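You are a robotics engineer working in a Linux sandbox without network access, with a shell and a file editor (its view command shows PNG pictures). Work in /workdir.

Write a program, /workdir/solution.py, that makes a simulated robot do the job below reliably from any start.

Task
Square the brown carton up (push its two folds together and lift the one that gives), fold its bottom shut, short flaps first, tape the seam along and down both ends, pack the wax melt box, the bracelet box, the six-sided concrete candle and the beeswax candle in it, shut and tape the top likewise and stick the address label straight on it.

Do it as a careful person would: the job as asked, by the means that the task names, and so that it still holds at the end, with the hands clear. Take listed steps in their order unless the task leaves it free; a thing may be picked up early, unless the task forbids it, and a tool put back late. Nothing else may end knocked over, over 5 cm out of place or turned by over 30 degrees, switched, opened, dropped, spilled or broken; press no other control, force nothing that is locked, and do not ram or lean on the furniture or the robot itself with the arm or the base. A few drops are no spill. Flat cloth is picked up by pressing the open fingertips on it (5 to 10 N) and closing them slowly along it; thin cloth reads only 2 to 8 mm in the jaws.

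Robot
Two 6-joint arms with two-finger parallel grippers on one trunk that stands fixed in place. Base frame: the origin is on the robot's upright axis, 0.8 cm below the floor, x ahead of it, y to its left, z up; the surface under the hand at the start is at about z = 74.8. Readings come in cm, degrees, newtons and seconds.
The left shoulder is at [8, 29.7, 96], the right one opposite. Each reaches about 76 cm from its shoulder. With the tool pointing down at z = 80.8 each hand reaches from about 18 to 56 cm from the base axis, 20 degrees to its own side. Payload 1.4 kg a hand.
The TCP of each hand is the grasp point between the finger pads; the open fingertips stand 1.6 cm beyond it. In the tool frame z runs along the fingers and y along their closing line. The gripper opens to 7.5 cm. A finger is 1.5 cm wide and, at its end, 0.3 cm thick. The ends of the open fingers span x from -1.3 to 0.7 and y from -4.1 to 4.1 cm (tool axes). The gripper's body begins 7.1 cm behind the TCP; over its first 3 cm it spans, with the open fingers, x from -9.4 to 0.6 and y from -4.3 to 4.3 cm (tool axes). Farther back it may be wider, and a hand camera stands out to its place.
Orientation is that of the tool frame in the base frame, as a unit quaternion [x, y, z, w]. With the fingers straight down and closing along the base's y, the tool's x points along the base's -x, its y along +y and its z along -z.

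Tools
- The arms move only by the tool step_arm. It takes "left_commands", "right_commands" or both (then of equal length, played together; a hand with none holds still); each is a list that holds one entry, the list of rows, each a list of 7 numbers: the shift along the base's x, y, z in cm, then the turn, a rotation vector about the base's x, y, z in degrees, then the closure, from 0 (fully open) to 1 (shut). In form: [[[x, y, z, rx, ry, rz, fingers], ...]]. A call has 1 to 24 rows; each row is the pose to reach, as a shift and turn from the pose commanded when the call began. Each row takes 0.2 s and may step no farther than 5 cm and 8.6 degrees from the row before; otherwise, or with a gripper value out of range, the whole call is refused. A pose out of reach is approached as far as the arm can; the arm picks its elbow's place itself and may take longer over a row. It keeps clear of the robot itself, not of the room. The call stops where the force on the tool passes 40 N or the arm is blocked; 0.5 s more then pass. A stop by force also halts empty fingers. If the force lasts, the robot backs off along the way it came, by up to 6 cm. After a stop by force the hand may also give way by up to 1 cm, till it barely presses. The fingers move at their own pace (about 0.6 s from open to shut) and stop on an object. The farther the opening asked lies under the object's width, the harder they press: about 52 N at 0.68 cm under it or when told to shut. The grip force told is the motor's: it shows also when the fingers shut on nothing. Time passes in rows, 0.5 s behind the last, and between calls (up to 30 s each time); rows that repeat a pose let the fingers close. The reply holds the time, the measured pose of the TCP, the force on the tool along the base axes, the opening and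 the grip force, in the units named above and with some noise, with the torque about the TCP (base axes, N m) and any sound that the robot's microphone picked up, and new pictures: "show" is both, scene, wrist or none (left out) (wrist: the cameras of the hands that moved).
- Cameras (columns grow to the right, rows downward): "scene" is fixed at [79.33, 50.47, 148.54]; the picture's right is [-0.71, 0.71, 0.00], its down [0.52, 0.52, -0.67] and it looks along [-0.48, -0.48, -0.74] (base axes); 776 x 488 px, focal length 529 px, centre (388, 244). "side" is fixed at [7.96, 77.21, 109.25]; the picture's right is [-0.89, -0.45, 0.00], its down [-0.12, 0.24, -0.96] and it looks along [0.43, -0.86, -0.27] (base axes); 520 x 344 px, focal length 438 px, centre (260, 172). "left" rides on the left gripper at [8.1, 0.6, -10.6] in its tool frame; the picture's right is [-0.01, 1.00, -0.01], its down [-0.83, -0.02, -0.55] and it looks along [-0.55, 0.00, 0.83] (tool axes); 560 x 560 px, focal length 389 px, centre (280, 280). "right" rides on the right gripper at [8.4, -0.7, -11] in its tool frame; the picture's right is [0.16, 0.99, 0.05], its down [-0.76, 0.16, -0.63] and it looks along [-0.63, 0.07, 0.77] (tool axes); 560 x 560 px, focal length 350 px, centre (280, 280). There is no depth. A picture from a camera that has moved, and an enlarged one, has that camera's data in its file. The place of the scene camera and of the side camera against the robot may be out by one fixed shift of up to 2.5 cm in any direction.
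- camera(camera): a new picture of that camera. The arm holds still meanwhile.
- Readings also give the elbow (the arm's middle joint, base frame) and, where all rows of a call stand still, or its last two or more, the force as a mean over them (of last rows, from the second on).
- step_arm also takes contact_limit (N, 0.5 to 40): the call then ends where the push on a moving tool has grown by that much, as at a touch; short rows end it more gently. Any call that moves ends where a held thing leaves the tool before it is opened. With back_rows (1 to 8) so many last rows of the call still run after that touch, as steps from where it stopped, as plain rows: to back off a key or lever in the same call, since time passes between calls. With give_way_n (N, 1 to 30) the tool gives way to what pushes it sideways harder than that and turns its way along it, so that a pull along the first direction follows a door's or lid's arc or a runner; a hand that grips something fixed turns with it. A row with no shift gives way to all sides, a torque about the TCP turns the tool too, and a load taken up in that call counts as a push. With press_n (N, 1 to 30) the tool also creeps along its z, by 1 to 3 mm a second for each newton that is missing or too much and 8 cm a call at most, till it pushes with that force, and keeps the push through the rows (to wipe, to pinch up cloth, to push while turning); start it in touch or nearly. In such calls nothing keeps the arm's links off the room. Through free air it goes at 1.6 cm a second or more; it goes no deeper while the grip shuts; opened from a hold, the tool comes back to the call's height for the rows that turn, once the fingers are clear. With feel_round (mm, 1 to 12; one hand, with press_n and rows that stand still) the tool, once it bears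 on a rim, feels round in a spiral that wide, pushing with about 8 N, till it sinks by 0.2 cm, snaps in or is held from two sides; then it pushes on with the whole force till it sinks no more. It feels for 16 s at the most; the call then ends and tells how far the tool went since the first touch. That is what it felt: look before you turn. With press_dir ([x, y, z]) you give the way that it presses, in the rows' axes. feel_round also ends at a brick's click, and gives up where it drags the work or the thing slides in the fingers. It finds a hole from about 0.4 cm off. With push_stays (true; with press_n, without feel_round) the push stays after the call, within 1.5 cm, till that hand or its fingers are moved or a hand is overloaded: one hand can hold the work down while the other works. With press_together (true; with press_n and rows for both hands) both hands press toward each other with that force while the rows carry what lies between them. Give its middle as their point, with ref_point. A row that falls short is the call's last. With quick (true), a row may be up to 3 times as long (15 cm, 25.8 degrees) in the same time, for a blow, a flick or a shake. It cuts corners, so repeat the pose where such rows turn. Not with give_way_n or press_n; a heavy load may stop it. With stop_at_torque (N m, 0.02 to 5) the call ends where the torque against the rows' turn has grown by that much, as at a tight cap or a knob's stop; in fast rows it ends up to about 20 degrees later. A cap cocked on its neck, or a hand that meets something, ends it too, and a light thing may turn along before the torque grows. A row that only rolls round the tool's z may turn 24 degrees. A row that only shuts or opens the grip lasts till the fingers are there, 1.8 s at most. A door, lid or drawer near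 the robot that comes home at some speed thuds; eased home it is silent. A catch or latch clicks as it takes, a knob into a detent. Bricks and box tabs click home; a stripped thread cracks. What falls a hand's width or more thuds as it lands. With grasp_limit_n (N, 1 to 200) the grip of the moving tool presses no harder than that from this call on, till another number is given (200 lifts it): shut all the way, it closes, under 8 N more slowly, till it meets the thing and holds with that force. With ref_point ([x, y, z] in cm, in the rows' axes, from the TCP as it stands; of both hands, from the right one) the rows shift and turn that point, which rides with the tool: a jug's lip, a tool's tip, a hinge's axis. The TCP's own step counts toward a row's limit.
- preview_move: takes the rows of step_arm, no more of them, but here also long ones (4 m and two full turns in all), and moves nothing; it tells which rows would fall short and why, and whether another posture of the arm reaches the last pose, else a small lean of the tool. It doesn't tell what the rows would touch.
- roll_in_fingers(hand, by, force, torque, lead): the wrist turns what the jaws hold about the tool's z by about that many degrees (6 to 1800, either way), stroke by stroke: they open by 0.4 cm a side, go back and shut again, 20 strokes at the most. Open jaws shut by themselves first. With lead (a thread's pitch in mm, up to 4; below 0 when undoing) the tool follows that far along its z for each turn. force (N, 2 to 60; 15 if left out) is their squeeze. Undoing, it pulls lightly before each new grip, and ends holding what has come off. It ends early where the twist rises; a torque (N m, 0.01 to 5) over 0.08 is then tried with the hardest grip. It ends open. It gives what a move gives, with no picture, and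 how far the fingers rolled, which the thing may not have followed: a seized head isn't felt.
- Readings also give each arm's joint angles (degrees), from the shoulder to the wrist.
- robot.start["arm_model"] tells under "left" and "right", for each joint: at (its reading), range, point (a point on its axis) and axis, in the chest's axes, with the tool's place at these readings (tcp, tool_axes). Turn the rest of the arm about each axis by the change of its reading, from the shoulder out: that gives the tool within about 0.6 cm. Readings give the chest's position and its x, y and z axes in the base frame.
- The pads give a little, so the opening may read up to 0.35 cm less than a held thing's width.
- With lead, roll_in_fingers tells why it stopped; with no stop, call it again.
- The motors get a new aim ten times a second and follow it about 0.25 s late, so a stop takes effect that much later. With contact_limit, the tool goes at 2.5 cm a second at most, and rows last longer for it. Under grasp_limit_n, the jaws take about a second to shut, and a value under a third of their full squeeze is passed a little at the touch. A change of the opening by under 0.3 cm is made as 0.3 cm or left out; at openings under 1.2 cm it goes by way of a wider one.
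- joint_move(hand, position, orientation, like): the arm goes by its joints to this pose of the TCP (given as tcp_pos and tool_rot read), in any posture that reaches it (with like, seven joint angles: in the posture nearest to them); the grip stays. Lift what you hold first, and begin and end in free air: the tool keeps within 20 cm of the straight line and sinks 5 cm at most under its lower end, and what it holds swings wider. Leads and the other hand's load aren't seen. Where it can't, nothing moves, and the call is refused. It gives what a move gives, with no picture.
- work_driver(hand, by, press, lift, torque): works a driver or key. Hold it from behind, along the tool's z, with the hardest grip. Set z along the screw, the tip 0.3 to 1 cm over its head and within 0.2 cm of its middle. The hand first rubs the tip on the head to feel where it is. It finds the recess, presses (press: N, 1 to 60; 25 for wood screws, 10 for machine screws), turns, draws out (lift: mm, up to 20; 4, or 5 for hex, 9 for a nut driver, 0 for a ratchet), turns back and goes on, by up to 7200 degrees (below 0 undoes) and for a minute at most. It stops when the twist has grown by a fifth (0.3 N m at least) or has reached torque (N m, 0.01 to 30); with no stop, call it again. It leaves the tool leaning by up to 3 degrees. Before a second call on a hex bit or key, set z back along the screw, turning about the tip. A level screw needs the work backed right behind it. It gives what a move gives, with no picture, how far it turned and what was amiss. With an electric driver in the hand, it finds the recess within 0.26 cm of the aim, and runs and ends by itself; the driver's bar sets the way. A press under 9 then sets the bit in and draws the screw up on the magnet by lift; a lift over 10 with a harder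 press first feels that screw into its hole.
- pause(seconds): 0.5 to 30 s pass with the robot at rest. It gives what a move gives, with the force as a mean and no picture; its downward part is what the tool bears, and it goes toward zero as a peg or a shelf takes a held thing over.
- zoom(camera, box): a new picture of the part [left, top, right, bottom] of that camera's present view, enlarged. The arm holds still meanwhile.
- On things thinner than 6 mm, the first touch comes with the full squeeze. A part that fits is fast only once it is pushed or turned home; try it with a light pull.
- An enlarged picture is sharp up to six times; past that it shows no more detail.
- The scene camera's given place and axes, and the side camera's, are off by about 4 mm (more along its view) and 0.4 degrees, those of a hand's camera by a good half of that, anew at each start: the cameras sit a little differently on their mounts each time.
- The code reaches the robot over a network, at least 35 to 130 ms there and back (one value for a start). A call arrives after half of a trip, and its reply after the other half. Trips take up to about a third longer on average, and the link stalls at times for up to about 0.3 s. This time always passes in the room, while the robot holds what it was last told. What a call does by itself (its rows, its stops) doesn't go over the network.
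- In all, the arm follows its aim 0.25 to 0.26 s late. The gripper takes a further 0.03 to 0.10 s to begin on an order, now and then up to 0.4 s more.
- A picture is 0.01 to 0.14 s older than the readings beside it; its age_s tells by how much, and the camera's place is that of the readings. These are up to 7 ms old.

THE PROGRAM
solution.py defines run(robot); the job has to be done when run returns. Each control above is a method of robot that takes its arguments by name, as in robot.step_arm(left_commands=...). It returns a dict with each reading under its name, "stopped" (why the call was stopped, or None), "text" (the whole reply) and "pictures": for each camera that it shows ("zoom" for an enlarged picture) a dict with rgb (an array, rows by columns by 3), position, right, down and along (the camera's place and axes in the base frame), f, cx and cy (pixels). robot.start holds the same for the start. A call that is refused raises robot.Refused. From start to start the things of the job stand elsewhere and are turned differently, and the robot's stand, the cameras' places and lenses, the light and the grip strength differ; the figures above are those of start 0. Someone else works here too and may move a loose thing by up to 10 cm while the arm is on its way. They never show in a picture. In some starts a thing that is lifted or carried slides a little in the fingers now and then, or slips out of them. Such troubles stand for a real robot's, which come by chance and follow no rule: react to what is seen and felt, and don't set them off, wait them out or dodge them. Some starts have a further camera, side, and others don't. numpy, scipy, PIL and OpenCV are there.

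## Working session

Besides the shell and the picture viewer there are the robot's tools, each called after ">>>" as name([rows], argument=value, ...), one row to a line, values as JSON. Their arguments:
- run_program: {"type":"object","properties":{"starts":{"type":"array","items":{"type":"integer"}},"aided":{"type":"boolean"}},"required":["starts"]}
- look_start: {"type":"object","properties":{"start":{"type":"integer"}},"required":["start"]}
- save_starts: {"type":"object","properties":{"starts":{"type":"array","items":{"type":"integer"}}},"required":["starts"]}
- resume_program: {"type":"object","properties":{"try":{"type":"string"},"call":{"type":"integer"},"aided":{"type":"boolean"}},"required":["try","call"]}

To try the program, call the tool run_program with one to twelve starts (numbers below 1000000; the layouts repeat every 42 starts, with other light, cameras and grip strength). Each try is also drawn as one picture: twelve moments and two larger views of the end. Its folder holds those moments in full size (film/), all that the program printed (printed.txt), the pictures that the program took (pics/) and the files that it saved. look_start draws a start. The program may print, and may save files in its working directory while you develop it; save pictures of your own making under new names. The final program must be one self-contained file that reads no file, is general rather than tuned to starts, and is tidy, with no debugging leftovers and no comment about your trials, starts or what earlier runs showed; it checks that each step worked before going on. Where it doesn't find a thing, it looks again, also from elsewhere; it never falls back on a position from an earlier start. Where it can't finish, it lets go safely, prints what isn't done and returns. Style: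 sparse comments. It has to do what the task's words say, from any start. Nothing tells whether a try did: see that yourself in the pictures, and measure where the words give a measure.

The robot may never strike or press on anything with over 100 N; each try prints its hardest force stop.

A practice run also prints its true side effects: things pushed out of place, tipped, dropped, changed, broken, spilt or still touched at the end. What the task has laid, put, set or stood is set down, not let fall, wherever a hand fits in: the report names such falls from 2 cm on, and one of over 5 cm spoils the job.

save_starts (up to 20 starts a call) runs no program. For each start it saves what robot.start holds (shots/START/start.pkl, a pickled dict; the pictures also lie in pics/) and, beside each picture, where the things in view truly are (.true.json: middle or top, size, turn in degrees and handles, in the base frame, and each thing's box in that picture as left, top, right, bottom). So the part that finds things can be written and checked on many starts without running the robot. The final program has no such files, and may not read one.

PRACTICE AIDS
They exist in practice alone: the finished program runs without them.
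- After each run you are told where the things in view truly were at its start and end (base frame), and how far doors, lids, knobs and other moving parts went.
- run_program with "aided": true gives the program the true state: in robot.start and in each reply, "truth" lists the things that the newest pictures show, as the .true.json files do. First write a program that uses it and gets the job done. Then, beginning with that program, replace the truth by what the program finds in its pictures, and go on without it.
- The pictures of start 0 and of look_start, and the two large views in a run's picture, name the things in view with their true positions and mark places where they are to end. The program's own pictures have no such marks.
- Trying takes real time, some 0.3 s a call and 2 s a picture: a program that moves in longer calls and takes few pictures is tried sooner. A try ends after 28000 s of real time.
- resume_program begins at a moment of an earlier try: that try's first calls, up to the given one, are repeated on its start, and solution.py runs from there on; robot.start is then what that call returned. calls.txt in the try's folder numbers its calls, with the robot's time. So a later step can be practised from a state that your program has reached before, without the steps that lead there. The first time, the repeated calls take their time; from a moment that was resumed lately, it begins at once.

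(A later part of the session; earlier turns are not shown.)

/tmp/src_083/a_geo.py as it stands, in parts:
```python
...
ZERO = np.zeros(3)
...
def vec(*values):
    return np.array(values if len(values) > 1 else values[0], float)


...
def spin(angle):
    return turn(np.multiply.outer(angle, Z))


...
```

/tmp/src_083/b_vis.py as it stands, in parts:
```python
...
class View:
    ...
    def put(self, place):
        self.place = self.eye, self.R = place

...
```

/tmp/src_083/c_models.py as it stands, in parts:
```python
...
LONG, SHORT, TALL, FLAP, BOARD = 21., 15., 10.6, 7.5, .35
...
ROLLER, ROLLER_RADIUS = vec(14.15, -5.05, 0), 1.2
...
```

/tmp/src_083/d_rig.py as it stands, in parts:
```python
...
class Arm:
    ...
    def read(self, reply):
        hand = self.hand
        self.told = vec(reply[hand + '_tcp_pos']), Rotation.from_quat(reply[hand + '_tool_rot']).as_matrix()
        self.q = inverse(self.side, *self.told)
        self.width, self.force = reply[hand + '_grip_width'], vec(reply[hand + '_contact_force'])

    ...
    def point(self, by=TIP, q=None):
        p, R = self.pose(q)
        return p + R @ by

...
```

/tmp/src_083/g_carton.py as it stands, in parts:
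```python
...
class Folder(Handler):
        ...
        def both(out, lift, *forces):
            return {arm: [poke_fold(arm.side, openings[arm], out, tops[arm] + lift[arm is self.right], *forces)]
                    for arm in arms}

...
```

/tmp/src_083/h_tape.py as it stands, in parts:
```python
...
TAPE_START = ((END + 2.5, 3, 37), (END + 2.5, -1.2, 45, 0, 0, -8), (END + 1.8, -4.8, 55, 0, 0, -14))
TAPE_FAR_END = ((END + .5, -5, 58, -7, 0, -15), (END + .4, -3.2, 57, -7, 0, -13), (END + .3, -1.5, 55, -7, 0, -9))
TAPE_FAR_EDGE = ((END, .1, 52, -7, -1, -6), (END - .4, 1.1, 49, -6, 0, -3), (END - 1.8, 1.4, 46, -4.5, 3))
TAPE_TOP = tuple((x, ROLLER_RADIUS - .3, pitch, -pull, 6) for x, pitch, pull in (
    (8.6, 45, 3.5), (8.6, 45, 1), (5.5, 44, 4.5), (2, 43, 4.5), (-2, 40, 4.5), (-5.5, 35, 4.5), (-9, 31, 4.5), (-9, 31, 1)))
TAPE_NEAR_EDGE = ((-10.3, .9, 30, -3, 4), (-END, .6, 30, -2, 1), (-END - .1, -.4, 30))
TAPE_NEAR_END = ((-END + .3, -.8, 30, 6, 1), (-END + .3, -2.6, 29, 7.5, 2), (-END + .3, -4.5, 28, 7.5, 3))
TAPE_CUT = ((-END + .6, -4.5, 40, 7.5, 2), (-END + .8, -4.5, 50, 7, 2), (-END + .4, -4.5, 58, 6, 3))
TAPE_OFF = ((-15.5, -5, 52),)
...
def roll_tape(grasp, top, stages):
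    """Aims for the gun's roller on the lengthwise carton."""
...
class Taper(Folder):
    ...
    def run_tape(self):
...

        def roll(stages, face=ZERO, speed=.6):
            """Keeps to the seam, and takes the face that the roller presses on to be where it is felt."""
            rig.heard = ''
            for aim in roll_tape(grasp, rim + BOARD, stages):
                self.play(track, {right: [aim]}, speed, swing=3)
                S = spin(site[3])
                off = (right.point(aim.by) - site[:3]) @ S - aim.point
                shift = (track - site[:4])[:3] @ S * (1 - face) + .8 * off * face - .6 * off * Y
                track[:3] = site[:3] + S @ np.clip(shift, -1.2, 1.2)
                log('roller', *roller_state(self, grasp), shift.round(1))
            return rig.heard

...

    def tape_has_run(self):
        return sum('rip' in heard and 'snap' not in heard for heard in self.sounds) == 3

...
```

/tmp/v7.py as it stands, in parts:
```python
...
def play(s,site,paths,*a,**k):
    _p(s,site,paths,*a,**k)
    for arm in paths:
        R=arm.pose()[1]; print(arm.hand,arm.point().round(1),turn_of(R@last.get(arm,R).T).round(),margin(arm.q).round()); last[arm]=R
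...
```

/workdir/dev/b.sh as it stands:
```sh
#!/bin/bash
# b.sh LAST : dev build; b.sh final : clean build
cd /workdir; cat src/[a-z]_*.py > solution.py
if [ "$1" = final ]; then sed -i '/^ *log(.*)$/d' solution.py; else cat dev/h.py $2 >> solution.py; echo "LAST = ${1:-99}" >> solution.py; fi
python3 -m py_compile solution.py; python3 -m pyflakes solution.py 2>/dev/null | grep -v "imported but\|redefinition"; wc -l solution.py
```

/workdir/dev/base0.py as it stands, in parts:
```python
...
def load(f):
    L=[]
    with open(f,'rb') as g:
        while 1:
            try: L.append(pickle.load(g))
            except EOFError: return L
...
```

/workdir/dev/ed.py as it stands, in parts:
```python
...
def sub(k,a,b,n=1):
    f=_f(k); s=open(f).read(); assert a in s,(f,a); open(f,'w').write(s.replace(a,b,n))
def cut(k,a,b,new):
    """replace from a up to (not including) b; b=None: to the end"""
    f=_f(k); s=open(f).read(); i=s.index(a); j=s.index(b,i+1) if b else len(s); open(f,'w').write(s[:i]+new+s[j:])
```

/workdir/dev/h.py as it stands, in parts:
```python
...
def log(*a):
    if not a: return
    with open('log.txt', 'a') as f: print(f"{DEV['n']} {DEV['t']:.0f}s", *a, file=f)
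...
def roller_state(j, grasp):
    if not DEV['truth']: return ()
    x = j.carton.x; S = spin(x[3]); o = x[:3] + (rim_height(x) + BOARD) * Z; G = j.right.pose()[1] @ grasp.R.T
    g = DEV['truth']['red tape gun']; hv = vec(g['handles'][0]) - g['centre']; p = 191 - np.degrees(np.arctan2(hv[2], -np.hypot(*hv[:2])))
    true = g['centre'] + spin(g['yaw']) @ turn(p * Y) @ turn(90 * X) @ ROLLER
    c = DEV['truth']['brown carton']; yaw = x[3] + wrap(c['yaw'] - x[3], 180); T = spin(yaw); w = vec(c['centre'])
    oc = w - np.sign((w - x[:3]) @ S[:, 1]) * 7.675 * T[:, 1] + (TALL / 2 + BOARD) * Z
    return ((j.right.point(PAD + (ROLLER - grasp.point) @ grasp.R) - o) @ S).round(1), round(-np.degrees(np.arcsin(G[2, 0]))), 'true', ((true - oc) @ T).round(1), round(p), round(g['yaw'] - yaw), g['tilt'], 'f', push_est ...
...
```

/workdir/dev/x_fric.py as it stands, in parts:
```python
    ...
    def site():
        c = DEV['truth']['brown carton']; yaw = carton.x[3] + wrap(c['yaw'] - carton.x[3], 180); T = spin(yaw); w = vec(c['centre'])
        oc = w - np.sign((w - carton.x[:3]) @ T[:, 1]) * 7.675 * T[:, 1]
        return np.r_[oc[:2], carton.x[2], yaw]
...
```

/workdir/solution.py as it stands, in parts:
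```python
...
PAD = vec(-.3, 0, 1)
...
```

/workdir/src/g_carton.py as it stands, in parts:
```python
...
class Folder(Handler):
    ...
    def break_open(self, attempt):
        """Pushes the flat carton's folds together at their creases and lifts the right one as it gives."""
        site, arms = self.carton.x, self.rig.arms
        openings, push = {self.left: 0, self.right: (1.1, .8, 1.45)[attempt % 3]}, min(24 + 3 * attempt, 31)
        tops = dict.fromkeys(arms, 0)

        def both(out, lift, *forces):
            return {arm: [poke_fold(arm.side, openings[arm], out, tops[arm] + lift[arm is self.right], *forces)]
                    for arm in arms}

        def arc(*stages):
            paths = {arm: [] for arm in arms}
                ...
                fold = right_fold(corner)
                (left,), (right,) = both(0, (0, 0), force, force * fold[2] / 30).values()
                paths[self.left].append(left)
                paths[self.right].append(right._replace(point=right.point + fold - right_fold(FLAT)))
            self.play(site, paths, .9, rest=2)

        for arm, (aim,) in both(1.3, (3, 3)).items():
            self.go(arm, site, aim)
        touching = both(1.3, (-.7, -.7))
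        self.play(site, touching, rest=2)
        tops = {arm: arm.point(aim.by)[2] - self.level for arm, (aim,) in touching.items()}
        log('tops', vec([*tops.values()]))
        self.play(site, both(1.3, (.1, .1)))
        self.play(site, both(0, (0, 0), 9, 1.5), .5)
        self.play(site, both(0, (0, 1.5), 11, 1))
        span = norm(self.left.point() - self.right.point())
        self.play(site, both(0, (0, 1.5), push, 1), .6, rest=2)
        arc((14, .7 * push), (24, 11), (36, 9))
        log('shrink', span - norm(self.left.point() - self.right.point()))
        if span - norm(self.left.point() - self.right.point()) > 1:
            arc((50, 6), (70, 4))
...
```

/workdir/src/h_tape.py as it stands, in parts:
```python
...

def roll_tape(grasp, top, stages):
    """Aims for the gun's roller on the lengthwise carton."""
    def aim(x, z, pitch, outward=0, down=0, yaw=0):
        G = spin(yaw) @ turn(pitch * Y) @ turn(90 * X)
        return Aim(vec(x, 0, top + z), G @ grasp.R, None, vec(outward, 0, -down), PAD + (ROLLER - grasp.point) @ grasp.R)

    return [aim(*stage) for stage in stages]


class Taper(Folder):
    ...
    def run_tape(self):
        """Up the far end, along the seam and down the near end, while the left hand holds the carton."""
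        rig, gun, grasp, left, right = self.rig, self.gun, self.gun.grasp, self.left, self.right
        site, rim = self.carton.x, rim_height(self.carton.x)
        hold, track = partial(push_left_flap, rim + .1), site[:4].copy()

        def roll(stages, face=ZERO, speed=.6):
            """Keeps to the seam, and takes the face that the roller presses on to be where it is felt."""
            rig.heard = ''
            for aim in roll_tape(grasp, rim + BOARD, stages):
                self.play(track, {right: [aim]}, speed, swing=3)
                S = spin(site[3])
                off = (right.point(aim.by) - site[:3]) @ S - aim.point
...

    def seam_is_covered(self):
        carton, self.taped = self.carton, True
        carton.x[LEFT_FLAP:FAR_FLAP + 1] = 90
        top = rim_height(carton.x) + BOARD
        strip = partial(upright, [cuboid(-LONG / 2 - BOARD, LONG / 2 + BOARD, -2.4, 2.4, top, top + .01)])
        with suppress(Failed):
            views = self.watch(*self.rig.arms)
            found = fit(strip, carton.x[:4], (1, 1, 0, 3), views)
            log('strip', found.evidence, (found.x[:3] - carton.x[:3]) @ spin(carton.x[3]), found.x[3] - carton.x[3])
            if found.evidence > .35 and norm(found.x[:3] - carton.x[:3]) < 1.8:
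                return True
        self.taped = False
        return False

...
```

```bash
cd /workdir; cat > dev/near.py <<'E'
import re,glob,sys,numpy as np
A=[]
for d in sorted(sum((glob.glob(f'/workdir/runs/{r}_start*') for r in sys.argv[1:]),[])):
    rows=[]
    for l in open(d+'/log.txt'):
        if ' roller ' in l:
            n=[float(a) for a in re.findall(r'-?\d+\.?\d*',l.split('roller')[1])]
            if n[0]>13.5 and n[2]>2: rows=[]
            rows.append(n)
            if len(rows)==27:
                r=np.array(rows); A.append(r)
                print(d[-11:].replace('_start','#'),l.split()[0],'top %.1f'%r[16,2],'ex %.1f'%(r[16,4]-r[16,0]),'|',' '.join('%.1f,%.1f'%(r[k,0],r[k,2]) for k in (18,19,20,22)),'| true',' '.join('%.1f,%.1f'%(r[k,4],r[k,6]) for k in (18,19,22)), 'far %.1f %.1f'%(r[3,2],r[3,6]))
A=np.array(A); np.save('/tmp/roll.npy',A)
np.set_printoptions(precision=1,suppress=True,linewidth=200)
print('true y mean',A[:,:,5].mean(0)); print('sd',A[:,:,5].std(0)); print('min',A[:,:,5].min(0)); print('max',A[:,:,5].max(0))
print('read y mean',A[:,:,1].mean(0))
E
python3 dev/near.py 080 081 082 083
```

```text
080#45 263 top 0.6 ex 0.1 | -13.7,-0.9 -13.1,-1.1 -11.9,-0.6 -11.8,-5.3 | true -14.2,-1.2 -13.6,-1.4 -12.5,-5.7 far -4.7 -4.5
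080#45 594 top 0.6 ex 0.7 | -13.7,-1.0 -13.1,-1.3 -11.0,-0.0 -8.8,-3.2 | true -13.5,-1.2 -12.8,-1.4 -12.0,-3.5 far -4.8 -4.7
080#45 653 top 0.6 ex 2.0 | -14.0,-0.6 -13.8,-1.1 -11.1,0.8 -6.8,0.8 | true -12.1,-0.6 -12.0,-1.4 -6.5,1.1 far -4.7 -4.7
080#45 712 top 0.7 ex 2.5 | -13.3,0.8 -13.5,0.3 -11.1,1.1 -6.8,0.8 | true -10.8,0.7 -11.5,0.2 -6.0,1.0 far -4.8 -4.8
080#45 770 top 0.4 ex 2.5 | -13.1,0.7 -12.8,0.7 -10.8,1.0 -6.7,0.5 | true -10.6,0.9 -10.4,0.9 -4.2,0.9 far -4.9 -5.1
080#45 829 top 0.4 ex 1.6 | -14.1,-0.8 -13.4,-0.7 -10.9,1.0 -6.5,0.7 | true -12.7,-0.7 -12.2,-0.7 -6.0,1.0 far -4.8 -4.6
080#45 887 top 0.5 ex 2.7 | -14.2,-0.1 -14.0,-1.8 -10.7,1.2 -5.8,0.7 | true -11.5,-0.0 -12.0,-2.0 -5.6,0.9 far -4.9 -5.0
080#47 243 top 0.2 ex 0.8 | -13.9,-1.2 -13.3,-1.3 -12.9,-1.7 -13.0,-5.7 | true -13.1,-0.9 -12.7,-1.2 -12.6,-6.0 far -4.7 -4.7
080#47 535 top -0.1 ex 1.2 | -14.2,-1.5 -13.6,-1.8 -12.7,-1.6 -12.8,-6.2 | true -13.1,-1.0 -12.5,-1.3 -11.9,-6.2 far -5.2 -4.9
080#53 245 top 0.8 ex 0.2 | -13.1,-0.5 -12.6,-0.9 -12.2,-1.2 -12.3,-5.3 | true -13.1,-1.0 -12.6,-1.4 -12.2,-6.1 far -4.5 -4.7
080#53 522 top 1.0 ex 0.1 | -12.9,-0.5 -12.5,-1.0 -11.8,-1.0 -11.9,-5.2 | true -13.0,-1.0 -12.6,-1.6 -12.2,-6.2 far -4.5 -4.5
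080#54 236 top 0.4 ex 0.6 | -13.6,-1.1 -13.1,-1.4 -12.2,-1.2 -12.2,-5.7 | true -13.4,-1.2 -12.8,-1.5 -12.2,-6.0 far -4.7 -4.7
080#54 531 top 0.1 ex 0.6 | -13.7,-1.5 -13.0,-1.6 -12.1,-1.6 -12.2,-6.1 | true -13.3,-1.2 -12.7,-1.3 -12.1,-6.2 far -4.9 -4.6
080#57 219 top 0.3 ex 0.2 | -14.1,-1.7 -13.1,-1.5 -11.8,-1.1 -11.8,-5.7 | true -14.3,-1.8 -13.1,-1.4 -12.3,-6.1 far -4.7 -4.4
080#57 567 top 0.1 ex 0.5 | -14.2,-2.1 -13.0,-1.6 -12.0,-1.4 -12.0,-5.9 | true -13.9,-1.9 -12.8,-1.5 -12.2,-6.1 far -4.9 -4.6
080#58 287 top -4.2 ex 26.7 | -14.1,-2.0 -13.2,-1.7 -11.1,-0.5 -8.5,-3.4 | true 13.4,-2.2 13.8,-2.0 17.3,-3.7 far -4.6 -4.5
080#59 283 top 0.5 ex 0.3 | -13.6,-0.8 -13.0,-1.1 -12.2,-1.2 -12.1,-5.5 | true -13.6,-0.8 -13.1,-1.2 -12.5,-5.9 far -4.7 -5.1
080#59 597 top 0.4 ex 1.0 | -13.2,-0.8 -12.7,-1.3 -12.0,-1.5 -12.1,-5.9 | true -12.7,-0.7 -12.2,-1.3 -11.9,-6.2 far -5.0 -5.0
080#60 257 top 0.6 ex 0.6 | -13.6,-0.8 -13.2,-1.2 -12.3,-1.1 -12.3,-5.6 | true -13.5,-1.1 -13.1,-1.4 -12.5,-6.1 far -4.8 -4.7
080#60 545 top 0.3 ex 0.9 | -13.5,-1.0 -13.0,-1.2 -11.9,-1.3 -12.0,-5.9 | true -13.0,-1.0 -12.5,-1.3 -11.9,-6.3 far -5.0 -4.8
080#61 257 top 0.5 ex 0.4 | -13.8,-0.9 -13.4,-1.3 -12.4,-1.2 -12.4,-5.5 | true -13.5,-0.9 -13.2,-1.3 -12.6,-5.8 far -4.7 -4.9
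080#61 549 top 0.1 ex 0.9 | -13.6,-1.0 -13.2,-1.5 -12.1,-1.4 -12.1,-6.0 | true -12.9,-0.5 -12.6,-1.1 -11.9,-6.0 far -5.1 -5.1
081#45 269 top 0.7 ex 0.5 | -13.6,-0.8 -13.2,-1.2 -12.0,-0.9 -12.0,-5.4 | true -13.5,-1.1 -13.2,-1.5 -12.5,-6.0 far -4.8 -4.7
081#45 591 top 0.4 ex 0.3 | -13.9,-1.8 -12.9,-1.3 -11.7,-1.0 -11.7,-5.7 | true -13.9,-1.7 -12.9,-1.4 -12.1,-5.9 far -4.9 -4.4
081#58 286 top 0.6 ex 0.0 | -13.3,-0.8 -12.7,-1.2 -11.9,-1.4 -12.0,-5.6 | true -13.5,-1.0 -13.0,-1.4 -12.5,-6.1 far -4.5 -4.3
081#58 616 top 0.5 ex 0.7 | -13.2,-0.7 -12.6,-1.1 -12.0,-1.3 -12.1,-5.5 | true -12.7,-0.8 -12.2,-1.3 -11.9,-6.0 far -4.8 -4.7
081#59 256 top 0.6 ex 0.5 | -13.5,-0.6 -13.0,-1.1 -12.1,-1.1 -12.1,-5.4 | true -13.5,-0.9 -13.0,-1.4 -12.5,-6.0 far -4.6 -5.1
081#59 536 top 0.4 ex 1.0 | -13.4,-0.7 -13.0,-1.2 -12.2,-1.3 -12.2,-5.8 | true -12.8,-0.5 -12.4,-1.1 -12.1,-6.0 far -4.9 -4.9
081#62 292 top 0.5 ex 0.4 | -13.6,-0.8 -13.2,-1.3 -12.2,-1.1 -12.2,-5.6 | true -13.4,-0.9 -13.0,-1.5 -12.6,-6.2 far -4.8 -4.8
081#62 650 top 0.3 ex 0.7 | -13.6,-1.2 -13.1,-1.5 -12.1,-1.3 -12.2,-5.8 | true -13.1,-1.1 -12.5,-1.4 -12.1,-6.0 far -5.0 -4.9
081#63 332 top 0.9 ex 0.4 | -13.4,-0.5 -13.1,-1.0 -12.2,-1.1 -12.2,-5.2 | true -13.0,-0.9 -12.9,-1.7 -12.3,-6.0 far -4.6 -4.8
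081#63 640 top 0.6 ex 0.7 | -13.5,-0.7 -13.0,-1.0 -12.3,-1.2 -12.4,-5.5 | true -12.9,-1.0 -12.5,-1.4 -12.2,-6.1 far -4.8 -4.7
081#63 698 top 0.4 ex 0.7 | -13.5,-0.8 -12.9,-1.1 -12.4,-1.3 -12.5,-5.6 | true -13.2,-0.9 -12.4,-1.2 -12.2,-6.0 far -4.8 -4.5
081#64 243 top 0.6 ex 0.6 | -13.4,-0.9 -12.9,-1.3 -12.0,-1.1 -12.1,-5.6 | true -13.0,-1.0 -12.7,-1.4 -12.0,-5.9 far -4.8 -5.0
081#64 541 top 0.5 ex 0.2 | -13.3,-0.8 -12.9,-1.2 -12.0,-1.3 -12.1,-5.6 | true -13.4,-0.8 -13.0,-1.1 -12.5,-5.9 far -4.9 -4.6
081#65 243 top 0.4 ex 0.5 | -14.2,-1.7 -13.2,-1.2 -12.0,-1.1 -12.0,-5.7 | true -14.2,-2.0 -13.4,-1.7 -12.5,-6.4 far -4.7 -4.9
081#84 236 top 0.5 ex 0.5 | -13.9,-0.9 -13.3,-1.3 -12.5,-1.3 -12.5,-5.6 | true -13.5,-1.1 -13.1,-1.6 -12.4,-6.3 far -4.8 -4.9
081#84 550 top 0.3 ex 0.9 | -13.7,-1.0 -13.2,-1.3 -12.3,-1.2 -12.4,-5.8 | true -13.1,-1.0 -12.7,-1.3 -11.9,-6.1 far -4.9 -4.7
081#85 220 top 0.7 ex 0.6 | -13.5,-0.7 -13.1,-1.3 -12.2,-1.1 -12.2,-5.5 | true -13.1,-0.8 -12.8,-1.5 -12.2,-6.0 far -4.8 -5.0
081#85 480 top 0.0 ex 0.2 | -13.4,-1.4 -12.8,-1.7 -11.8,-1.5 -11.9,-6.0 | true -13.4,-1.0 -12.8,-1.2 -12.3,-5.9 far -5.0 -4.4
082#24 274 top 0.5 ex 0.8 | -14.0,-0.8 -13.6,-1.4 -12.7,-1.3 -12.7,-5.6 | true -13.3,-0.8 -13.0,-1.5 -12.5,-6.2 far -5.0 -5.2
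082#24 555 top 0.4 ex 1.0 | -13.9,-1.1 -13.3,-1.3 -12.3,-1.2 -12.4,-5.7 | true -13.3,-1.2 -12.7,-1.4 -12.1,-6.2 far -4.9 -4.8
082#25 250 top 0.6 ex 0.1 | -13.5,-0.7 -13.3,-1.1 -12.1,-1.1 -12.1,-5.6 | true -13.6,-0.9 -13.3,-1.1 -12.6,-5.9 far -4.7 -4.8
082#25 527 top 0.5 ex 0.6 | -13.3,-1.0 -12.8,-1.3 -11.8,-1.2 -11.8,-5.6 | true -13.0,-0.9 -12.5,-1.4 -12.0,-6.0 far -4.8 -4.9
082#26 229 top 0.6 ex 0.2 | -14.0,-1.3 -13.2,-1.1 -12.1,-0.9 -12.0,-5.4 | true -14.1,-1.5 -13.2,-1.4 -12.5,-5.9 far -4.7 -4.8
082#27 325 top 0.4 ex 0.4 | -10.7,0.7 -10.2,0.7 -8.7,1.1 -7.0,0.7 | true -10.2,0.8 -9.9,0.8 -7.1,0.9 far -4.0 -3.4
082#27 592 top 0.1 ex 2.0 | -11.8,0.4 -11.3,0.4 -9.6,0.8 -6.9,0.3 | true -10.0,0.7 -9.4,0.8 -5.4,0.9 far -4.8 -4.2
082#28 220 top 0.1 ex 0.8 | -14.3,-1.4 -13.7,-1.7 -12.6,-1.5 -12.6,-6.0 | true -13.6,-1.1 -13.0,-1.5 -12.2,-6.1 far -5.0 -4.9
082#28 482 top 0.1 ex 1.0 | -14.2,-1.5 -13.5,-1.6 -12.5,-1.5 -12.5,-6.0 | true -13.4,-1.1 -12.9,-1.3 -12.3,-6.1 far -5.0 -4.6
082#29 250 top 0.4 ex 0.5 | -13.8,-1.0 -13.4,-1.4 -12.2,-1.4 -12.2,-5.7 | true -13.7,-0.9 -13.3,-1.3 -12.5,-5.9 far -4.8 -4.7
082#29 577 top 0.1 ex 0.5 | -13.4,-1.3 -12.8,-1.6 -12.0,-1.5 -11.9,-5.8 | true -13.3,-1.1 -12.7,-1.3 -12.1,-5.9 far -4.8 -4.6
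082#30 271 top 0.5 ex 0.4 | -13.6,-1.0 -13.0,-1.2 -12.2,-1.2 -12.2,-5.6 | true -13.5,-0.9 -12.9,-1.4 -12.3,-5.9 far -4.8 -4.7
082#30 536 top 0.2 ex 0.9 | -14.3,-2.0 -13.2,-1.5 -12.3,-1.5 -12.4,-6.0 | true -13.9,-1.8 -12.6,-1.2 -12.1,-6.1 far -5.2 -4.9
082#30 594 top 0.0 ex 0.6 | -13.9,-1.5 -13.2,-1.7 -12.3,-1.6 -12.2,-6.0 | true -13.3,-1.1 -12.7,-1.3 -12.0,-5.9 far -5.0 -4.6
082#31 260 top 0.6 ex 0.2 | -13.7,-1.1 -13.0,-1.2 -12.0,-1.0 -12.0,-5.5 | true -13.8,-1.1 -13.1,-1.2 -12.5,-5.9 far -4.6 -4.6
082#31 591 top 0.2 ex 0.8 | -13.5,-1.1 -13.2,-1.4 -12.1,-1.3 -12.1,-5.7 | true -13.0,-0.8 -12.7,-1.1 -12.0,-5.6 far -4.9 -4.7
082#86 283 top 0.8 ex 0.7 | -13.7,-0.5 -13.2,-1.0 -12.6,-1.1 -12.6,-5.4 | true -13.0,-0.7 -12.7,-1.4 -12.4,-6.2 far -4.9 -5.0
082#86 548 top 0.3 ex 1.1 | -13.8,-0.9 -13.4,-1.4 -12.6,-1.5 -12.7,-5.8 | true -12.8,-0.7 -12.4,-1.3 -12.1,-6.1 far -5.1 -5.0
082#87 261 top 0.5 ex 0.4 | -13.5,-0.8 -13.0,-1.2 -12.0,-1.1 -12.1,-5.5 | true -13.5,-0.9 -13.0,-1.4 -12.3,-5.8 far -4.5 -4.5
082#87 319 top 0.4 ex 0.5 | -13.6,-0.8 -13.1,-1.2 -12.3,-1.4 -12.3,-5.8 | true -13.1,-0.7 -12.9,-1.3 -12.3,-6.1 far -4.8 -4.7
082#87 645 top 0.5 ex 0.5 | -13.1,-0.9 -12.5,-1.2 -11.8,-1.3 -11.8,-5.8 | true -12.9,-1.1 -12.3,-1.3 -12.0,-6.2 far -4.7 -4.6
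082#87 704 top 0.5 ex 0.5 | -13.2,-0.9 -12.6,-1.1 -11.8,-1.3 -11.8,-5.6 | true -13.1,-1.0 -12.6,-1.4 -12.0,-6.0 far -4.6 -4.3
082#89 259 top 0.6 ex 0.5 | -12.9,-0.8 -12.5,-1.2 -12.2,-1.6 -12.2,-5.4 | true -12.6,-1.0 -12.2,-1.4 -12.2,-6.0 far -4.5 -4.6
082#89 553 top 0.1 ex 1.0 | -13.7,-1.2 -13.1,-1.4 -12.5,-1.8 -12.6,-6.0 | true -13.0,-1.0 -12.3,-1.3 -12.2,-6.4 far -4.9 -4.8
083#26 319 top 0.6 ex 0.2 | -13.5,-0.8 -13.1,-1.2 -12.0,-0.9 -12.0,-5.4 | true -13.4,-1.0 -13.1,-1.4 -12.3,-5.8 far -4.6 -4.8
083#26 622 top 0.3 ex 0.9 | -13.8,-1.1 -13.2,-1.4 -12.3,-1.3 -12.3,-5.9 | true -13.1,-1.0 -12.8,-1.4 -12.0,-6.2 far -5.0 -5.0
083#27 294 top 0.7 ex 1.9 | -11.5,1.0 -11.1,1.0 -9.4,1.4 -6.8,0.9 | true -9.7,0.8 -9.4,0.8 -5.5,0.8 far -4.2 -4.4
083#27 577 top 0.3 ex 1.3 | -11.4,0.6 -11.0,0.6 -9.3,1.0 -6.9,0.5 | true -10.1,0.8 -9.8,0.8 -6.0,0.9 far -4.5 -4.2
083#66 309 top 0.4 ex 0.4 | -13.5,-0.9 -13.2,-1.3 -12.3,-1.3 -12.3,-5.3 | true -13.3,-1.0 -13.0,-1.3 -12.5,-5.8 far -4.7 -4.7
083#66 606 top 0.0 ex 0.8 | -13.9,-1.6 -13.1,-1.6 -12.3,-1.7 -12.3,-6.1 | true -13.5,-1.2 -12.6,-1.3 -12.1,-6.2 far -4.9 -4.6
083#68 279 top 0.6 ex 0.3 | -13.7,-0.9 -13.2,-1.2 -12.1,-0.9 -12.1,-5.4 | true -13.8,-1.2 -13.1,-1.5 -12.2,-5.8 far -4.7 -4.9
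083#68 593 top 0.4 ex 0.7 | -13.8,-1.2 -13.0,-1.3 -12.2,-1.3 -12.2,-5.5 | true -13.6,-1.3 -12.7,-1.2 -12.1,-5.8 far -4.8 -4.8
083#70 435 top 0.1 ex 0.7 | -13.7,-1.0 -13.3,-1.5 -12.5,-1.6 -12.5,-6.0 | true -13.0,-0.6 -12.8,-1.1 -12.3,-6.0 far -4.9 -4.9
083#70 704 top 0.0 ex 0.7 | -13.4,-1.3 -12.8,-1.6 -12.1,-1.8 -12.1,-6.2 | true -13.0,-0.6 -12.4,-1.0 -12.2,-6.1 far -4.9 -4.7
083#72 266 top 0.6 ex 0.5 | -13.8,-0.9 -13.2,-1.2 -12.3,-1.0 -12.3,-5.5 | true -13.7,-1.2 -13.1,-1.5 -12.4,-6.0 far -4.8 -4.8
083#72 542 top 0.3 ex 1.2 | -13.8,-1.0 -13.5,-1.4 -12.4,-1.3 -12.4,-5.8 | true -13.1,-0.8 -12.6,-1.3 -12.0,-6.0 far -5.1 -4.9
083#87 348 top 0.5 ex 0.9 | -13.6,-0.7 -13.1,-1.2 -12.3,-1.2 -12.4,-5.6 | true -13.0,-0.8 -12.6,-1.3 -12.1,-5.9 far -4.7 -4.8
083#87 408 top 0.5 ex 0.8 | -13.8,-0.8 -13.4,-1.1 -12.4,-1.1 -12.4,-5.6 | true -13.3,-0.9 -12.8,-1.1 -12.2,-6.0 far -4.8 -4.8
083#87 711 top 0.5 ex 0.7 | -13.5,-0.8 -13.1,-1.2 -12.2,-1.2 -12.2,-5.8 | true -13.2,-0.9 -12.7,-1.3 -12.3,-6.1 far -4.8 -4.7
083#88 301 top 0.6 ex 0.5 | -13.6,-0.7 -13.1,-1.2 -12.4,-1.1 -12.4,-5.6 | true -13.4,-0.9 -12.9,-1.3 -12.3,-6.1 far -4.8 -5.0
083#88 599 top 0.2 ex 1.0 | -13.9,-1.3 -13.1,-1.4 -12.3,-1.5 -12.3,-5.9 | true -13.1,-0.9 -12.5,-1.1 -12.1,-6.1 far -5.0 -4.7
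083#90 248 top 0.3 ex 0.6 | -13.5,-1.0 -13.1,-1.3 -12.1,-1.4 -12.2,-5.7 | true -13.2,-1.0 -12.7,-1.3 -12.2,-6.1 far -4.6 -4.7
083#90 532 top 0.4 ex 0.3 | -13.4,-1.0 -12.9,-1.4 -12.1,-1.4 -12.1,-5.8 | true -13.3,-1.0 -12.8,-1.4 -12.3,-6.2 far -4.7 -4.6
083#91 318 top 0.7 ex 0.6 | -14.5,-1.3 -13.6,-1.1 -12.4,-0.8 -12.4,-5.5 | true -14.4,-1.6 -13.4,-1.5 -12.4,-6.0 far -4.8 -4.8
083#91 587 top 0.3 ex 1.0 | -13.7,-1.1 -13.3,-1.5 -12.3,-1.4 -12.3,-5.9 | true -13.0,-1.0 -12.6,-1.4 -12.0,-6.2 far -5.1 -4.9
083#92 248 top 0.5 ex 0.7 | -13.8,-0.9 -13.3,-1.3 -12.3,-1.0 -12.3,-5.4 | true -13.4,-0.9 -13.0,-1.3 -12.4,-5.7 far -4.8 -4.8
083#92 575 top 0.4 ex 1.1 | -13.8,-1.0 -13.0,-1.2 -12.5,-1.5 -12.5,-6.2 | true -12.9,-0.9 -12.2,-1.0 -12.1,-6.3 far -5.1 -4.9
083#93 278 top 0.6 ex 0.3 | -13.2,-0.7 -12.8,-1.2 -12.2,-1.3 -12.3,-5.5 | true -12.9,-0.8 -12.5,-1.4 -12.2,-6.0 far -4.7 -4.7
083#93 587 top 0.4 ex 0.9 | -13.6,-0.8 -13.0,-1.4 -12.5,-1.4 -12.6,-5.7 | true -12.9,-0.7 -12.3,-1.3 -12.2,-6.0 far -5.0 -5.0
true y mean [-0.5  0.2 -0.2  0.  -0.2 -0.1  0.5  0.5  0.4  0.4  0.2  0.   0.1 -0.1 -0.4 -0.5 -0.5 -0.3 -0.2 -0.3 -0.3 -0.1  0.1  0.4  0.5  0.6  0.6]
sd [0.5 0.6 0.5 0.5 0.5 0.6 0.7 0.7 0.6 0.6 0.6 0.7 0.6 0.6 0.7 0.7 0.7 1.7 1.7 1.8 1.9 2.  2.  2.1 2.2 2.2 2.2]
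min [ -1.7  -1.4  -1.4  -1.2  -1.4  -1.5  -0.8  -1.1  -1.   -1.   -1.3  -1.5  -1.2  -1.6  -1.8  -1.9  -1.9 -15.6 -15.5 -16.1 -17.2 -18.  -17.8 -18.4 -18.9 -18.6 -17.5]
max [1.1 2.2 1.4 1.3 1.4 1.4 2.8 2.7 2.3 2.2 2.  2.3 1.9 1.8 1.8 1.7 1.6 2.  1.5 2.  2.3 2.7 2.7 2.7 2.8 2.5 3.1]
read y mean [-0.5  0.4  0.   0.3 -0.4 -0.5  0.4  0.5  0.4  0.3 -0.1  0.   0.2 -0.  -0.2 -0.4 -0.2 -0.2 -0.3 -0.4 -0.5 -0.3 -0.3 -0.   0.   0.2  0.1]
```

```bash
cd /workdir; cat dev/ed.py; grep -h "tops\|shrink" runs/083_start*/log.txt | cut -c1-60 | paste - - | head -50; sed -n '/def calibrate/,/^    def /p' src/e_survey.py
```

```text
import glob
def _f(k): return glob.glob(f'/workdir/src/{k}_*.py')[0] if len(k)==1 else k
def sub(k,a,b,n=1):
    f=_f(k); s=open(f).read(); assert a in s,(f,a); open(f,'w').write(s.replace(a,b,n))
def cut(k,a,b,new):
    """replace from a up to (not including) b; b=None: to the end"""
    f=_f(k); s=open(f).read(); i=s.index(a); j=s.index(b,i+1) if b else len(s); open(f,'w').write(s[:i]+new+s[j:])
163 313s tops [-0.24  0.01]	168 323s shrink 1.173555537402109
109 186s tops [-0.32 -0.68]	114 195s shrink 0.2511492545249041
127 214s tops [-0.3  -0.49]	132 224s shrink 1.2355894885954157
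138 231s tops [-0.4  -0.41]	143 240s shrink 0.3190615529303642
156 259s tops [-0.42 -0.41]	161 268s shrink 1.4533021008013591
136 248s tops [-0.29 -0.19]	141 257s shrink 1.2744689252054826
84 152s tops [-0.35 -0.54]	89 161s shrink 1.4667474283743687
116 214s tops [-0.42 -0.52]	121 224s shrink 1.2140440980333018
148 277s tops [-0.43 -0.53]	153 287s shrink 1.2379645636917829
180 340s tops [-0.62 -0.52]	185 350s shrink 1.1478940302860146
212 404s tops [-0.38 -0.51]	217 414s shrink 3.5928370018557487
244 468s tops [-0.57 -0.53]	249 478s shrink 1.263549162088367
276 532s tops [-0.59 -0.53]	281 542s shrink 1.003278915656466
105 178s tops [-0.38 -0.21]	110 187s shrink 0.622429867654283
123 205s tops [-0.38 -0.19]	128 215s shrink 1.2270224779069139
166 278s tops [-0.29 -0.1 ]	171 287s shrink 4.548093022683215
198 342s tops [-0.26 -0.13]	203 352s shrink 1.4256168324851046
138 241s tops [-0.09  0.05]	143 251s shrink 0.907922664008403
156 270s tops [-0.07  0.07]	161 280s shrink 1.7938126108891055
106 196s tops [-0.12 -0.2 ]	111 205s shrink 1.299703936033744
145 247s tops [-0.28 -0.17]	150 257s shrink 0.6612558247031117
175 297s tops [-0.24 -0.18]	180 307s shrink 1.1494453258075978
106 190s tops [-0.22 -0.04]	111 199s shrink 1.382306019607256
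105 175s tops [-0.14 -0.17]	110 184s shrink 0.3226876790459343
123 203s tops [-0.13 -0.17]	128 212s shrink 1.4007669325418064
    def calibrate(self, guess, views, sightings):
        """Sets the errors of arms and cameras under which the sightings agree, and returns what they show."""
        rig = self.rig

        def marks(x, place):
            points = upright([vec([-10, -12, 0], [-10, 12, 0], [25, 12, 0], [25, -12, 0], [7, 0, 15])], x)[0]
            return (points - place[0]) @ place[1]

        def residuals(state):
            for arm, error in zip(rig.arms, state[:36].reshape(2, -1) * ARM_ERROR):
                arm.assume(error)
            rig.scene_error = state[36:42] * SCENE_ERROR
            x[:4] = guess[:4] + 10 * state[42:]
            misses = vec([(marks(x, view.locate()) - points).ravel() for view, points in seen]) / .35
            size = dot(misses, misses)[:, None] / 40 + 1e-9
            return np.r_[state, (misses * np.sqrt(np.log1p(size) / size)).ravel()]

        seen = [(view, marks(found.x, found.places[0])) for view, found in zip(views, sightings) if found.evidence > .35]
        if len(seen) < 8:
            raise Failed('the carton was not found')
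        x = guess.copy()
        r = residuals(least_squares(residuals, np.zeros(46), ftol=1e-3).x)
        log('calibrated', x, len(seen), norm(r[:42]), norm(r[46:].reshape(-1, 15), axis=1).round(1))
        if norm(r[:42]) > 8:
            raise Failed('the views of the carton do not agree')
        for view in views:
            view.put(view.locate())
        return x
```

```bash
cd /workdir; cat > /tmp/bo.py <<'E'
import re,glob,collections
S=collections.defaultdict(list)
for d in sorted(glob.glob('/workdir/runs/07[4-9]_start*')+glob.glob('/workdir/runs/08*_start*')):
    try: L=open(d+'/log.txt').read().split('\n')
    except: continue
    out=[];cur=None
    for l in L:
        if ' tops ' in l: cur=[float(a) for a in re.findall(r'-?\d+\.?\d*',l.split('tops')[1])]
        elif ' shrink ' in l and cur: cur.append(float(l.split()[-1]))
        elif ' tube ' in l and cur and len(cur)==3:
            x=[float(a) for a in re.findall(r'-?\d+\.?\d*',l.split('tube')[1])]; cur.append(x[5]); out.append(cur); cur=None
    if out:
        print(d[-11:].replace('_start','#'),' | '.join('%.1f %.1f s%.1f a%.0f'%tuple(c) for c in out[:5]))
        for k,c in enumerate(out): S[k].append(c[3]>18)
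print({k:(sum(v),len(v)) for k,v in S.items()})
E
python3 /tmp/bo.py | tail -75
```

```text
/074#0 -0.3 -0.2 s0.1 a2 | -0.3 -0.2 s1.4 a28
/074#2 -0.4 -0.1 s1.3 a28
074#20 -0.2 -0.2 s0.2 a2 | -0.2 -0.2 s1.4 a29
074#21 -0.3 -0.4 s0.7 a5 | -0.3 -0.4 s1.6 a21
074#22 -0.2 -0.2 s1.5 a29
074#23 -0.4 -0.4 s0.3 a2 | -0.2 -0.4 s1.3 a27
/074#5 -0.3 -0.1 s1.3 a36 | -0.3 -0.0 s1.2 a28
/074#8 -0.1 -0.1 s1.5 a28
/075#2 -0.3 -0.1 s1.3 a28
075#45 -0.4 -0.1 s1.4 a39
075#46 -0.3 -0.1 s0.5 a2 | -0.3 -0.1 s1.2 a28
075#48 -0.0 -0.4 s1.4 a28
075#49 -0.3 -0.5 s4.9 a38 | -0.3 -0.4 s1.3 a28
/075#5 -0.3 -0.1 s1.4 a28
075#51 -0.2 -0.1 s1.0 a4 | -0.2 -0.1 s1.5 a29
075#55 -0.3 -0.2 s1.3 a28
075#56 -0.6 -0.3 s1.2 a29
076#42 -0.4 -0.4 s1.2 a34 | -0.4 -0.3 s1.5 a28
076#43 -0.2 -0.3 s1.0 a4 | -0.2 -0.2 s1.4 a29
076#44 -0.3 -0.2 s1.3 a28
076#45 -0.5 -0.1 s1.3 a27
076#47 -0.1 -0.1 s1.0 a26
076#50 -0.3 -0.3 s0.3 a2 | -0.3 -0.3 s1.2 a28
076#52 -0.5 -0.0 s0.7 a4 | -0.4 -0.1 s1.5 a29
076#53 -0.5 -0.1 s0.0 a2 | -0.4 -0.2 s1.3 a27
076#54 -0.3 -0.2 s1.3 a27
080#45 -0.5 -0.2 s0.5 a3 | -0.5 -0.2 s1.4 a28
080#47 -0.2 -0.1 s1.3 a29
080#53 -0.4 -0.2 s1.3 a28
080#54 -0.3 -0.3 s0.3 a2 | -0.3 -0.3 s1.3 a28
080#57 -0.2 -0.1 s1.4 a28
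080#58 -0.4 -0.3 s1.0 a27
080#59 -0.3 -0.3 s1.3 a28
080#60 -0.4 -0.2 s1.6 a29
080#61 -0.3 -0.2 s1.4 a28
081#45 -0.4 -0.2 s1.4 a28
081#58 -0.3 -0.3 s0.1 a2 | -0.3 -0.3 s1.4 a28
081#59 -0.3 -0.3 s1.4 a29
081#62 -0.6 -0.2 s0.1 a2 | -0.3 -0.2 s1.2 a27
081#63 -0.5 -0.7 s0.2 a3 | -0.4 -0.5 s0.3 a3 | -0.5 -0.4 s0.4 a4 | -0.4 -0.4 s0.5 a4 | -0.5 -0.4 s1.5 a27
081#64 -0.1 -0.0 s1.3 a28
081#65 -0.3 -0.3 s1.3 a28
081#84 -0.5 -0.3 s0.3 a2 | -0.5 -0.2 s1.4 a28
081#85 -0.4 -0.3 s1.0 a26
082#24 -0.2 -0.1 s0.8 a4 | -0.2 -0.1 s1.6 a22
082#25 -0.3 -0.3 s0.1 a3 | -0.3 -0.2 s1.4 a28
082#26 -0.3 -0.1 s1.2 a28
082#27 -0.3 -0.6 s0.6 a3 | -0.3 -0.3 s1.6 a28
082#28 -0.5 -0.1 s1.4 a28
082#29 -0.4 -0.4 s0.2 a2 | -0.4 -0.4 s1.3 a28
082#30 -0.3 -0.4 s1.4 a28
082#31 -0.3 -0.2 s0.3 a2 | -0.3 -0.2 s1.3 a28
082#86 -0.5 -0.1 s1.3 a28
082#87 -0.4 -0.1 s0.3 a2 | -0.4 -0.1 s1.2 a28
082#89 -0.3 -0.3 s0.2 a2 | -0.3 -0.3 s1.4 a28
083#26 -0.2 0.0 s1.2 a28
083#27 -0.3 -0.7 s0.3 a2 | -0.3 -0.5 s1.2 a25
083#66 -0.4 -0.4 s0.3 a2 | -0.4 -0.4 s1.5 a28
083#68 -0.3 -0.2 s1.3 a28
083#70 -0.3 -0.5 s1.5 a34 | -0.4 -0.5 s1.2 a55 | -0.4 -0.5 s1.2 a35 | -0.6 -0.5 s1.1 a40 | -0.4 -0.5 s3.6 a36
083#72 -0.4 -0.2 s0.6 a4 | -0.4 -0.2 s1.2 a28
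083#87 -0.3 -0.1 s4.5 a37 | -0.3 -0.1 s1.4 a29
083#88 -0.1 0.1 s0.9 a4 | -0.1 0.1 s1.8 a22
083#90 -0.1 -0.2 s1.3 a28
083#91 -0.3 -0.2 s0.7 a3 | -0.2 -0.2 s1.1 a28
083#92 -0.2 -0.0 s1.4 a29
083#93 -0.1 -0.2 s0.3 a2 | -0.1 -0.2 s1.4 a28
{0: (38, 67), 1: (33, 34), 2: (1, 2), 3: (1, 2), 4: (2, 2), 5: (1, 1), 6: (1, 1)}
```

```bash
cd /workdir; cat /tmp/cal_eval.py; nproc; ls /tmp/cal | wc -l
```

```text
import sys
exec(open('/workdir/dev/vlib.py').read())
out=[]
def log(*a): out.append(' '.join(map(str,a)))
for d in sys.argv[1:]:
    out.clear(); DEV['truth'].clear()
    j=fake_job(d='/workdir/runs/'+d)
    try: j.survey()
    except Exception as e: print(d,'EXC',repr(e)[:80])
    print(d, 'carton',miss(j.carton,j.carton.x), [o.split(']')[1].split('[')[0][:9] for o in out if o.startswith('calibrated')], ' | '.join(o.split('ERR')[1].replace('(old)','') for o in out if 'ERR' in o), flush=True)
    print('   L',j.left.error[:12].round(1),'R',j.right.error[:12].round(1), flush=True)
2
48
```

```bash
cd /workdir; python3 - <<'E'
exec(open('/workdir/dev/ed.py').read())
sub('g',"openings, push = {self.left: 0, self.right: (1.1, .8, 1.45)[attempt % 3]}, min(24 + 3 * attempt, 31)",
        "openings, push = {self.left: 0, self.right: (.8, 1.1, .8, 1.45)[attempt % 4]}, min(26 + 2 * attempt, 31)")
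cut('g',"        touching = both(1.3, (-.7, -.7))\n","        self.play(site, both(1.3, (.1, .1)))",
'''        for depth in (.9, .5):
            touching = both(1.3, (-depth, -depth))
            self.play(site, touching, rest=2)
            tops = {arm: arm.point(aim.by)[2] - self.level for arm, (aim,) in touching.items()}
            log('tops', vec([*tops.values()]))
''')
cut('h',"        def roll(stages, face=ZERO, speed=.6):","    def tape_has_run",
'''        def roll(stages, face=ZERO, speed=.6, veer=0.):
            """Keeps to the seam, and takes the face that the roller presses on to be where it is felt."""
            rig.heard = ''
            track[:3] += veer * S[:, 1]
            for aim in roll_tape(grasp, rim + BOARD, stages):
                self.play(track, {right: [aim]}, speed, swing=3)
                off = (right.point(roller) - site[:3]) @ S - aim.point
                shift = (track - site[:4])[:3] @ S * (1 - face) + .8 * off * face - .6 * off * Y
                track[:3] = site[:3] + S @ np.clip(shift, (-4, -1.4, -1.2), 1.2)
                log('roller', *roller_state(self, grasp), shift.round(1))
            return rig.heard

        def depth():
            return site[2] + rim + BOARD - right.point(roller)[2]

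        roll(TAPE_START, speed=1)
        self.play(self.seat, {left: [hold(-2.4, -.5, 18, ahead=2, roll=28)]})
        self.stretches.append(depth() > 2.5 and unrolls(roll(TAPE_FAR_END, X)))
XXX
''')
E
git status >/dev/null 2>&1; cp /tmp/src_083/h_tape.py src/h_tape.py; grep -n "sounds" src/*.py
```

```text
src/g_carton.py:103:    taped, sounds = False, ()
src/h_tape.py:41:        self.sounds = []
src/h_tape.py:66:        self.sounds.append(roll(TAPE_FAR_END, X))
src/h_tape.py:72:        self.sounds.append(roll(TAPE_TOP[2:], Z))
src/h_tape.py:75:        self.sounds.append(roll(TAPE_NEAR_END, X).partition('snap')[0])
src/h_tape.py:80:        log('sounds', self.sounds)
src/h_tape.py:83:        return sum('rip' in heard and 'snap' not in heard for heard in self.sounds) == 3
src/h_tape.py:108:        if not (self.sounds and self.seam_is_covered()):
```

```bash
cd /workdir; python3 - <<'E'
exec(open('/workdir/dev/ed.py').read())
sub('g',"taped, sounds = False, ()","taped, stretches = False, ()")
sub('h',"self.sounds = []","self.stretches = []")
sub('h',"if not (self.sounds and","if not (self.stretches and")
cut('h',"        hold, track = partial(push_left_flap, rim + .1), site[:4].copy()","    def seam_is_covered",
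'''        hold, track, S = partial(push_left_flap, rim + .1), site[:4].copy(), spin(site[3])

        def roller():
            return (right.point(roller_in_hand(grasp)) - site[:3]) @ S

        def depth():
            return rim + BOARD - roller()[2]

        def roll(stages, face=ZERO, speed=.6, veer=ZERO):
            """Keeps to the seam, and takes the face that the roller presses on to be where it is felt."""
            rig.heard = ''
            track[:3] += S @ veer
            for aim in roll_tape(grasp, rim + BOARD, stages):
                self.play(track, {right: [aim]}, speed, swing=3)
                off = roller() - aim.point
                shift = (track - site[:4])[:3] @ S * (1 - face) + .8 * off * face - .6 * off * Y
                track[:3] = site[:3] + S @ np.clip(shift, (-4, -1.3, -1.2), 1.2)
                log('roller', *roller_state(self, grasp), shift.round(1))
            return rig.heard

        def note(heard, in_place=True):
            self.stretches.append(in_place and 'rip' in heard and 'snap' not in heard)
            log('stretch', self.stretches, heard)

        roll(TAPE_START, speed=1)
        self.play(self.seat, {left: [hold(-2.4, -.5, 18, ahead=2, roll=28)]})
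        low_enough = depth() > 2.5
        note(roll(TAPE_FAR_END, X), low_enough)
        roll(TAPE_FAR_EDGE, veer=-.9 * Y)
        roll(TAPE_TOP[:2], Z)
        self.play(self.seat, {left: [hold(-2.4, .6, 2, roll=28), hold(-1, 1.5, roll=28)]}, 1.5)
        self.play(site, {left: [hold(5.6, 1.5, 0, 60, -1), hold(5.6, 0, 12, 60, -1)]}, 1.5)
        note(roll(TAPE_TOP[2:5], Z) + roll(TAPE_TOP[5:], Z, veer=.4 * Y))
        self.play(site, {left: [hold(5.6, 1.5, 0, 60, -1), hold(5.6, 1.5, 0, 25, 0), hold(5.6, -.3, 15, 25, 0)]})
        on_top = depth()
        roll(TAPE_NEAR_EDGE[:2])
        for _ in range(4):
            if depth() < on_top + .8:
                roll(TAPE_NEAR_EDGE[1:2], veer=-X)
        roll(TAPE_NEAR_EDGE[2:])
        heard = roll(TAPE_NEAR_END, X)
        note(heard.partition('snap')[0], depth() > 4)
        roll(TAPE_CUT)
        roll(TAPE_OFF, speed=1.5)
        self.play(site, {left: [hold(5.6, 2, 0, 25, 0), hold(13, 6, 0, 25, 0)]}, 2)
        self.put(gun, gun.x[:4], grasp)

    def tape_has_run(self):
        return sum(self.stretches) == 3

''')
sub('h','''def roll_tape(grasp, top, stages):''','''def roller_in_hand(grasp):
    return PAD + (ROLLER - grasp.point) @ grasp.R


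def roll_tape(grasp, top, stages):''')
sub('h',"vec(outward, 0, -down), PAD + (ROLLER - grasp.point) @ grasp.R)","vec(outward, 0, -down), roller_in_hand(grasp))")
E
python3 - <<'E'
import numpy as np
A=np.load('/tmp/roll.npy'); print(np.sort(A[:,2,2]).round(1)); print(np.sort(A[:,16,2]-A[:,18,2]).round(1))
E
cd /workdir; dev/b.sh; grep -n "sounds" dev/*.sh dev/*.py | cut -c1-120
```

```text
[-4.  -3.9 -3.9 -3.9 -3.9 -3.9 -3.9 -3.9 -3.9 -3.9 -3.9 -3.9 -3.8 -3.8
 -3.8 -3.8 -3.8 -3.8 -3.8 -3.8 -3.8 -3.8 -3.8 -3.8 -3.8 -3.8 -3.8 -3.8
 -3.8 -3.8 -3.8 -3.8 -3.8 -3.8 -3.8 -3.8 -3.8 -3.8 -3.8 -3.8 -3.8 -3.8
 -3.8 -3.8 -3.8 -3.8 -3.8 -3.8 -3.8 -3.8 -3.8 -3.8 -3.7 -3.7 -3.7 -3.7
 -3.7 -3.7 -3.7 -3.7 -3.7 -3.7 -3.7 -3.7 -3.7 -3.7 -3.7 -3.7 -3.7 -3.7
 -3.7 -3.7 -3.7 -3.7 -3.7 -3.6 -3.6 -3.6 -3.6 -3.6 -3.6 -3.6 -3.6 -3.6
 -3.6 -3.6 -3.6 -3.6 -3.6]
[-2.2 -0.3 -0.3 -0.3 -0.3 -0.3 -0.1  0.6  1.1  1.1  1.1  1.2  1.2  1.2
  1.2  1.2  1.2  1.2  1.2  1.2  1.2  1.3  1.3  1.3  1.3  1.3  1.3  1.3
  1.3  1.3  1.3  1.3  1.3  1.3  1.3  1.3  1.3  1.3  1.3  1.3  1.3  1.3
  1.4  1.4  1.4  1.4  1.4  1.4  1.4  1.4  1.4  1.4  1.4  1.4  1.4  1.4
  1.4  1.4  1.4  1.4  1.4  1.4  1.5  1.5  1.5  1.5  1.5  1.5  1.5  1.5
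  1.5  1.5  1.5  1.5  1.5  1.5  1.6  1.6  1.6  1.6  1.6  1.7  1.9  2.
  2.   2.1  2.2  2.2  2.2]
2486 solution.py
dev/gunhand.py:7:        if ' sounds ' in l and rows:
dev/roll.py:7:        if ' sounds ' in l and rows:
dev/slide.py:9:        if ' sounds ' in l and C:
```

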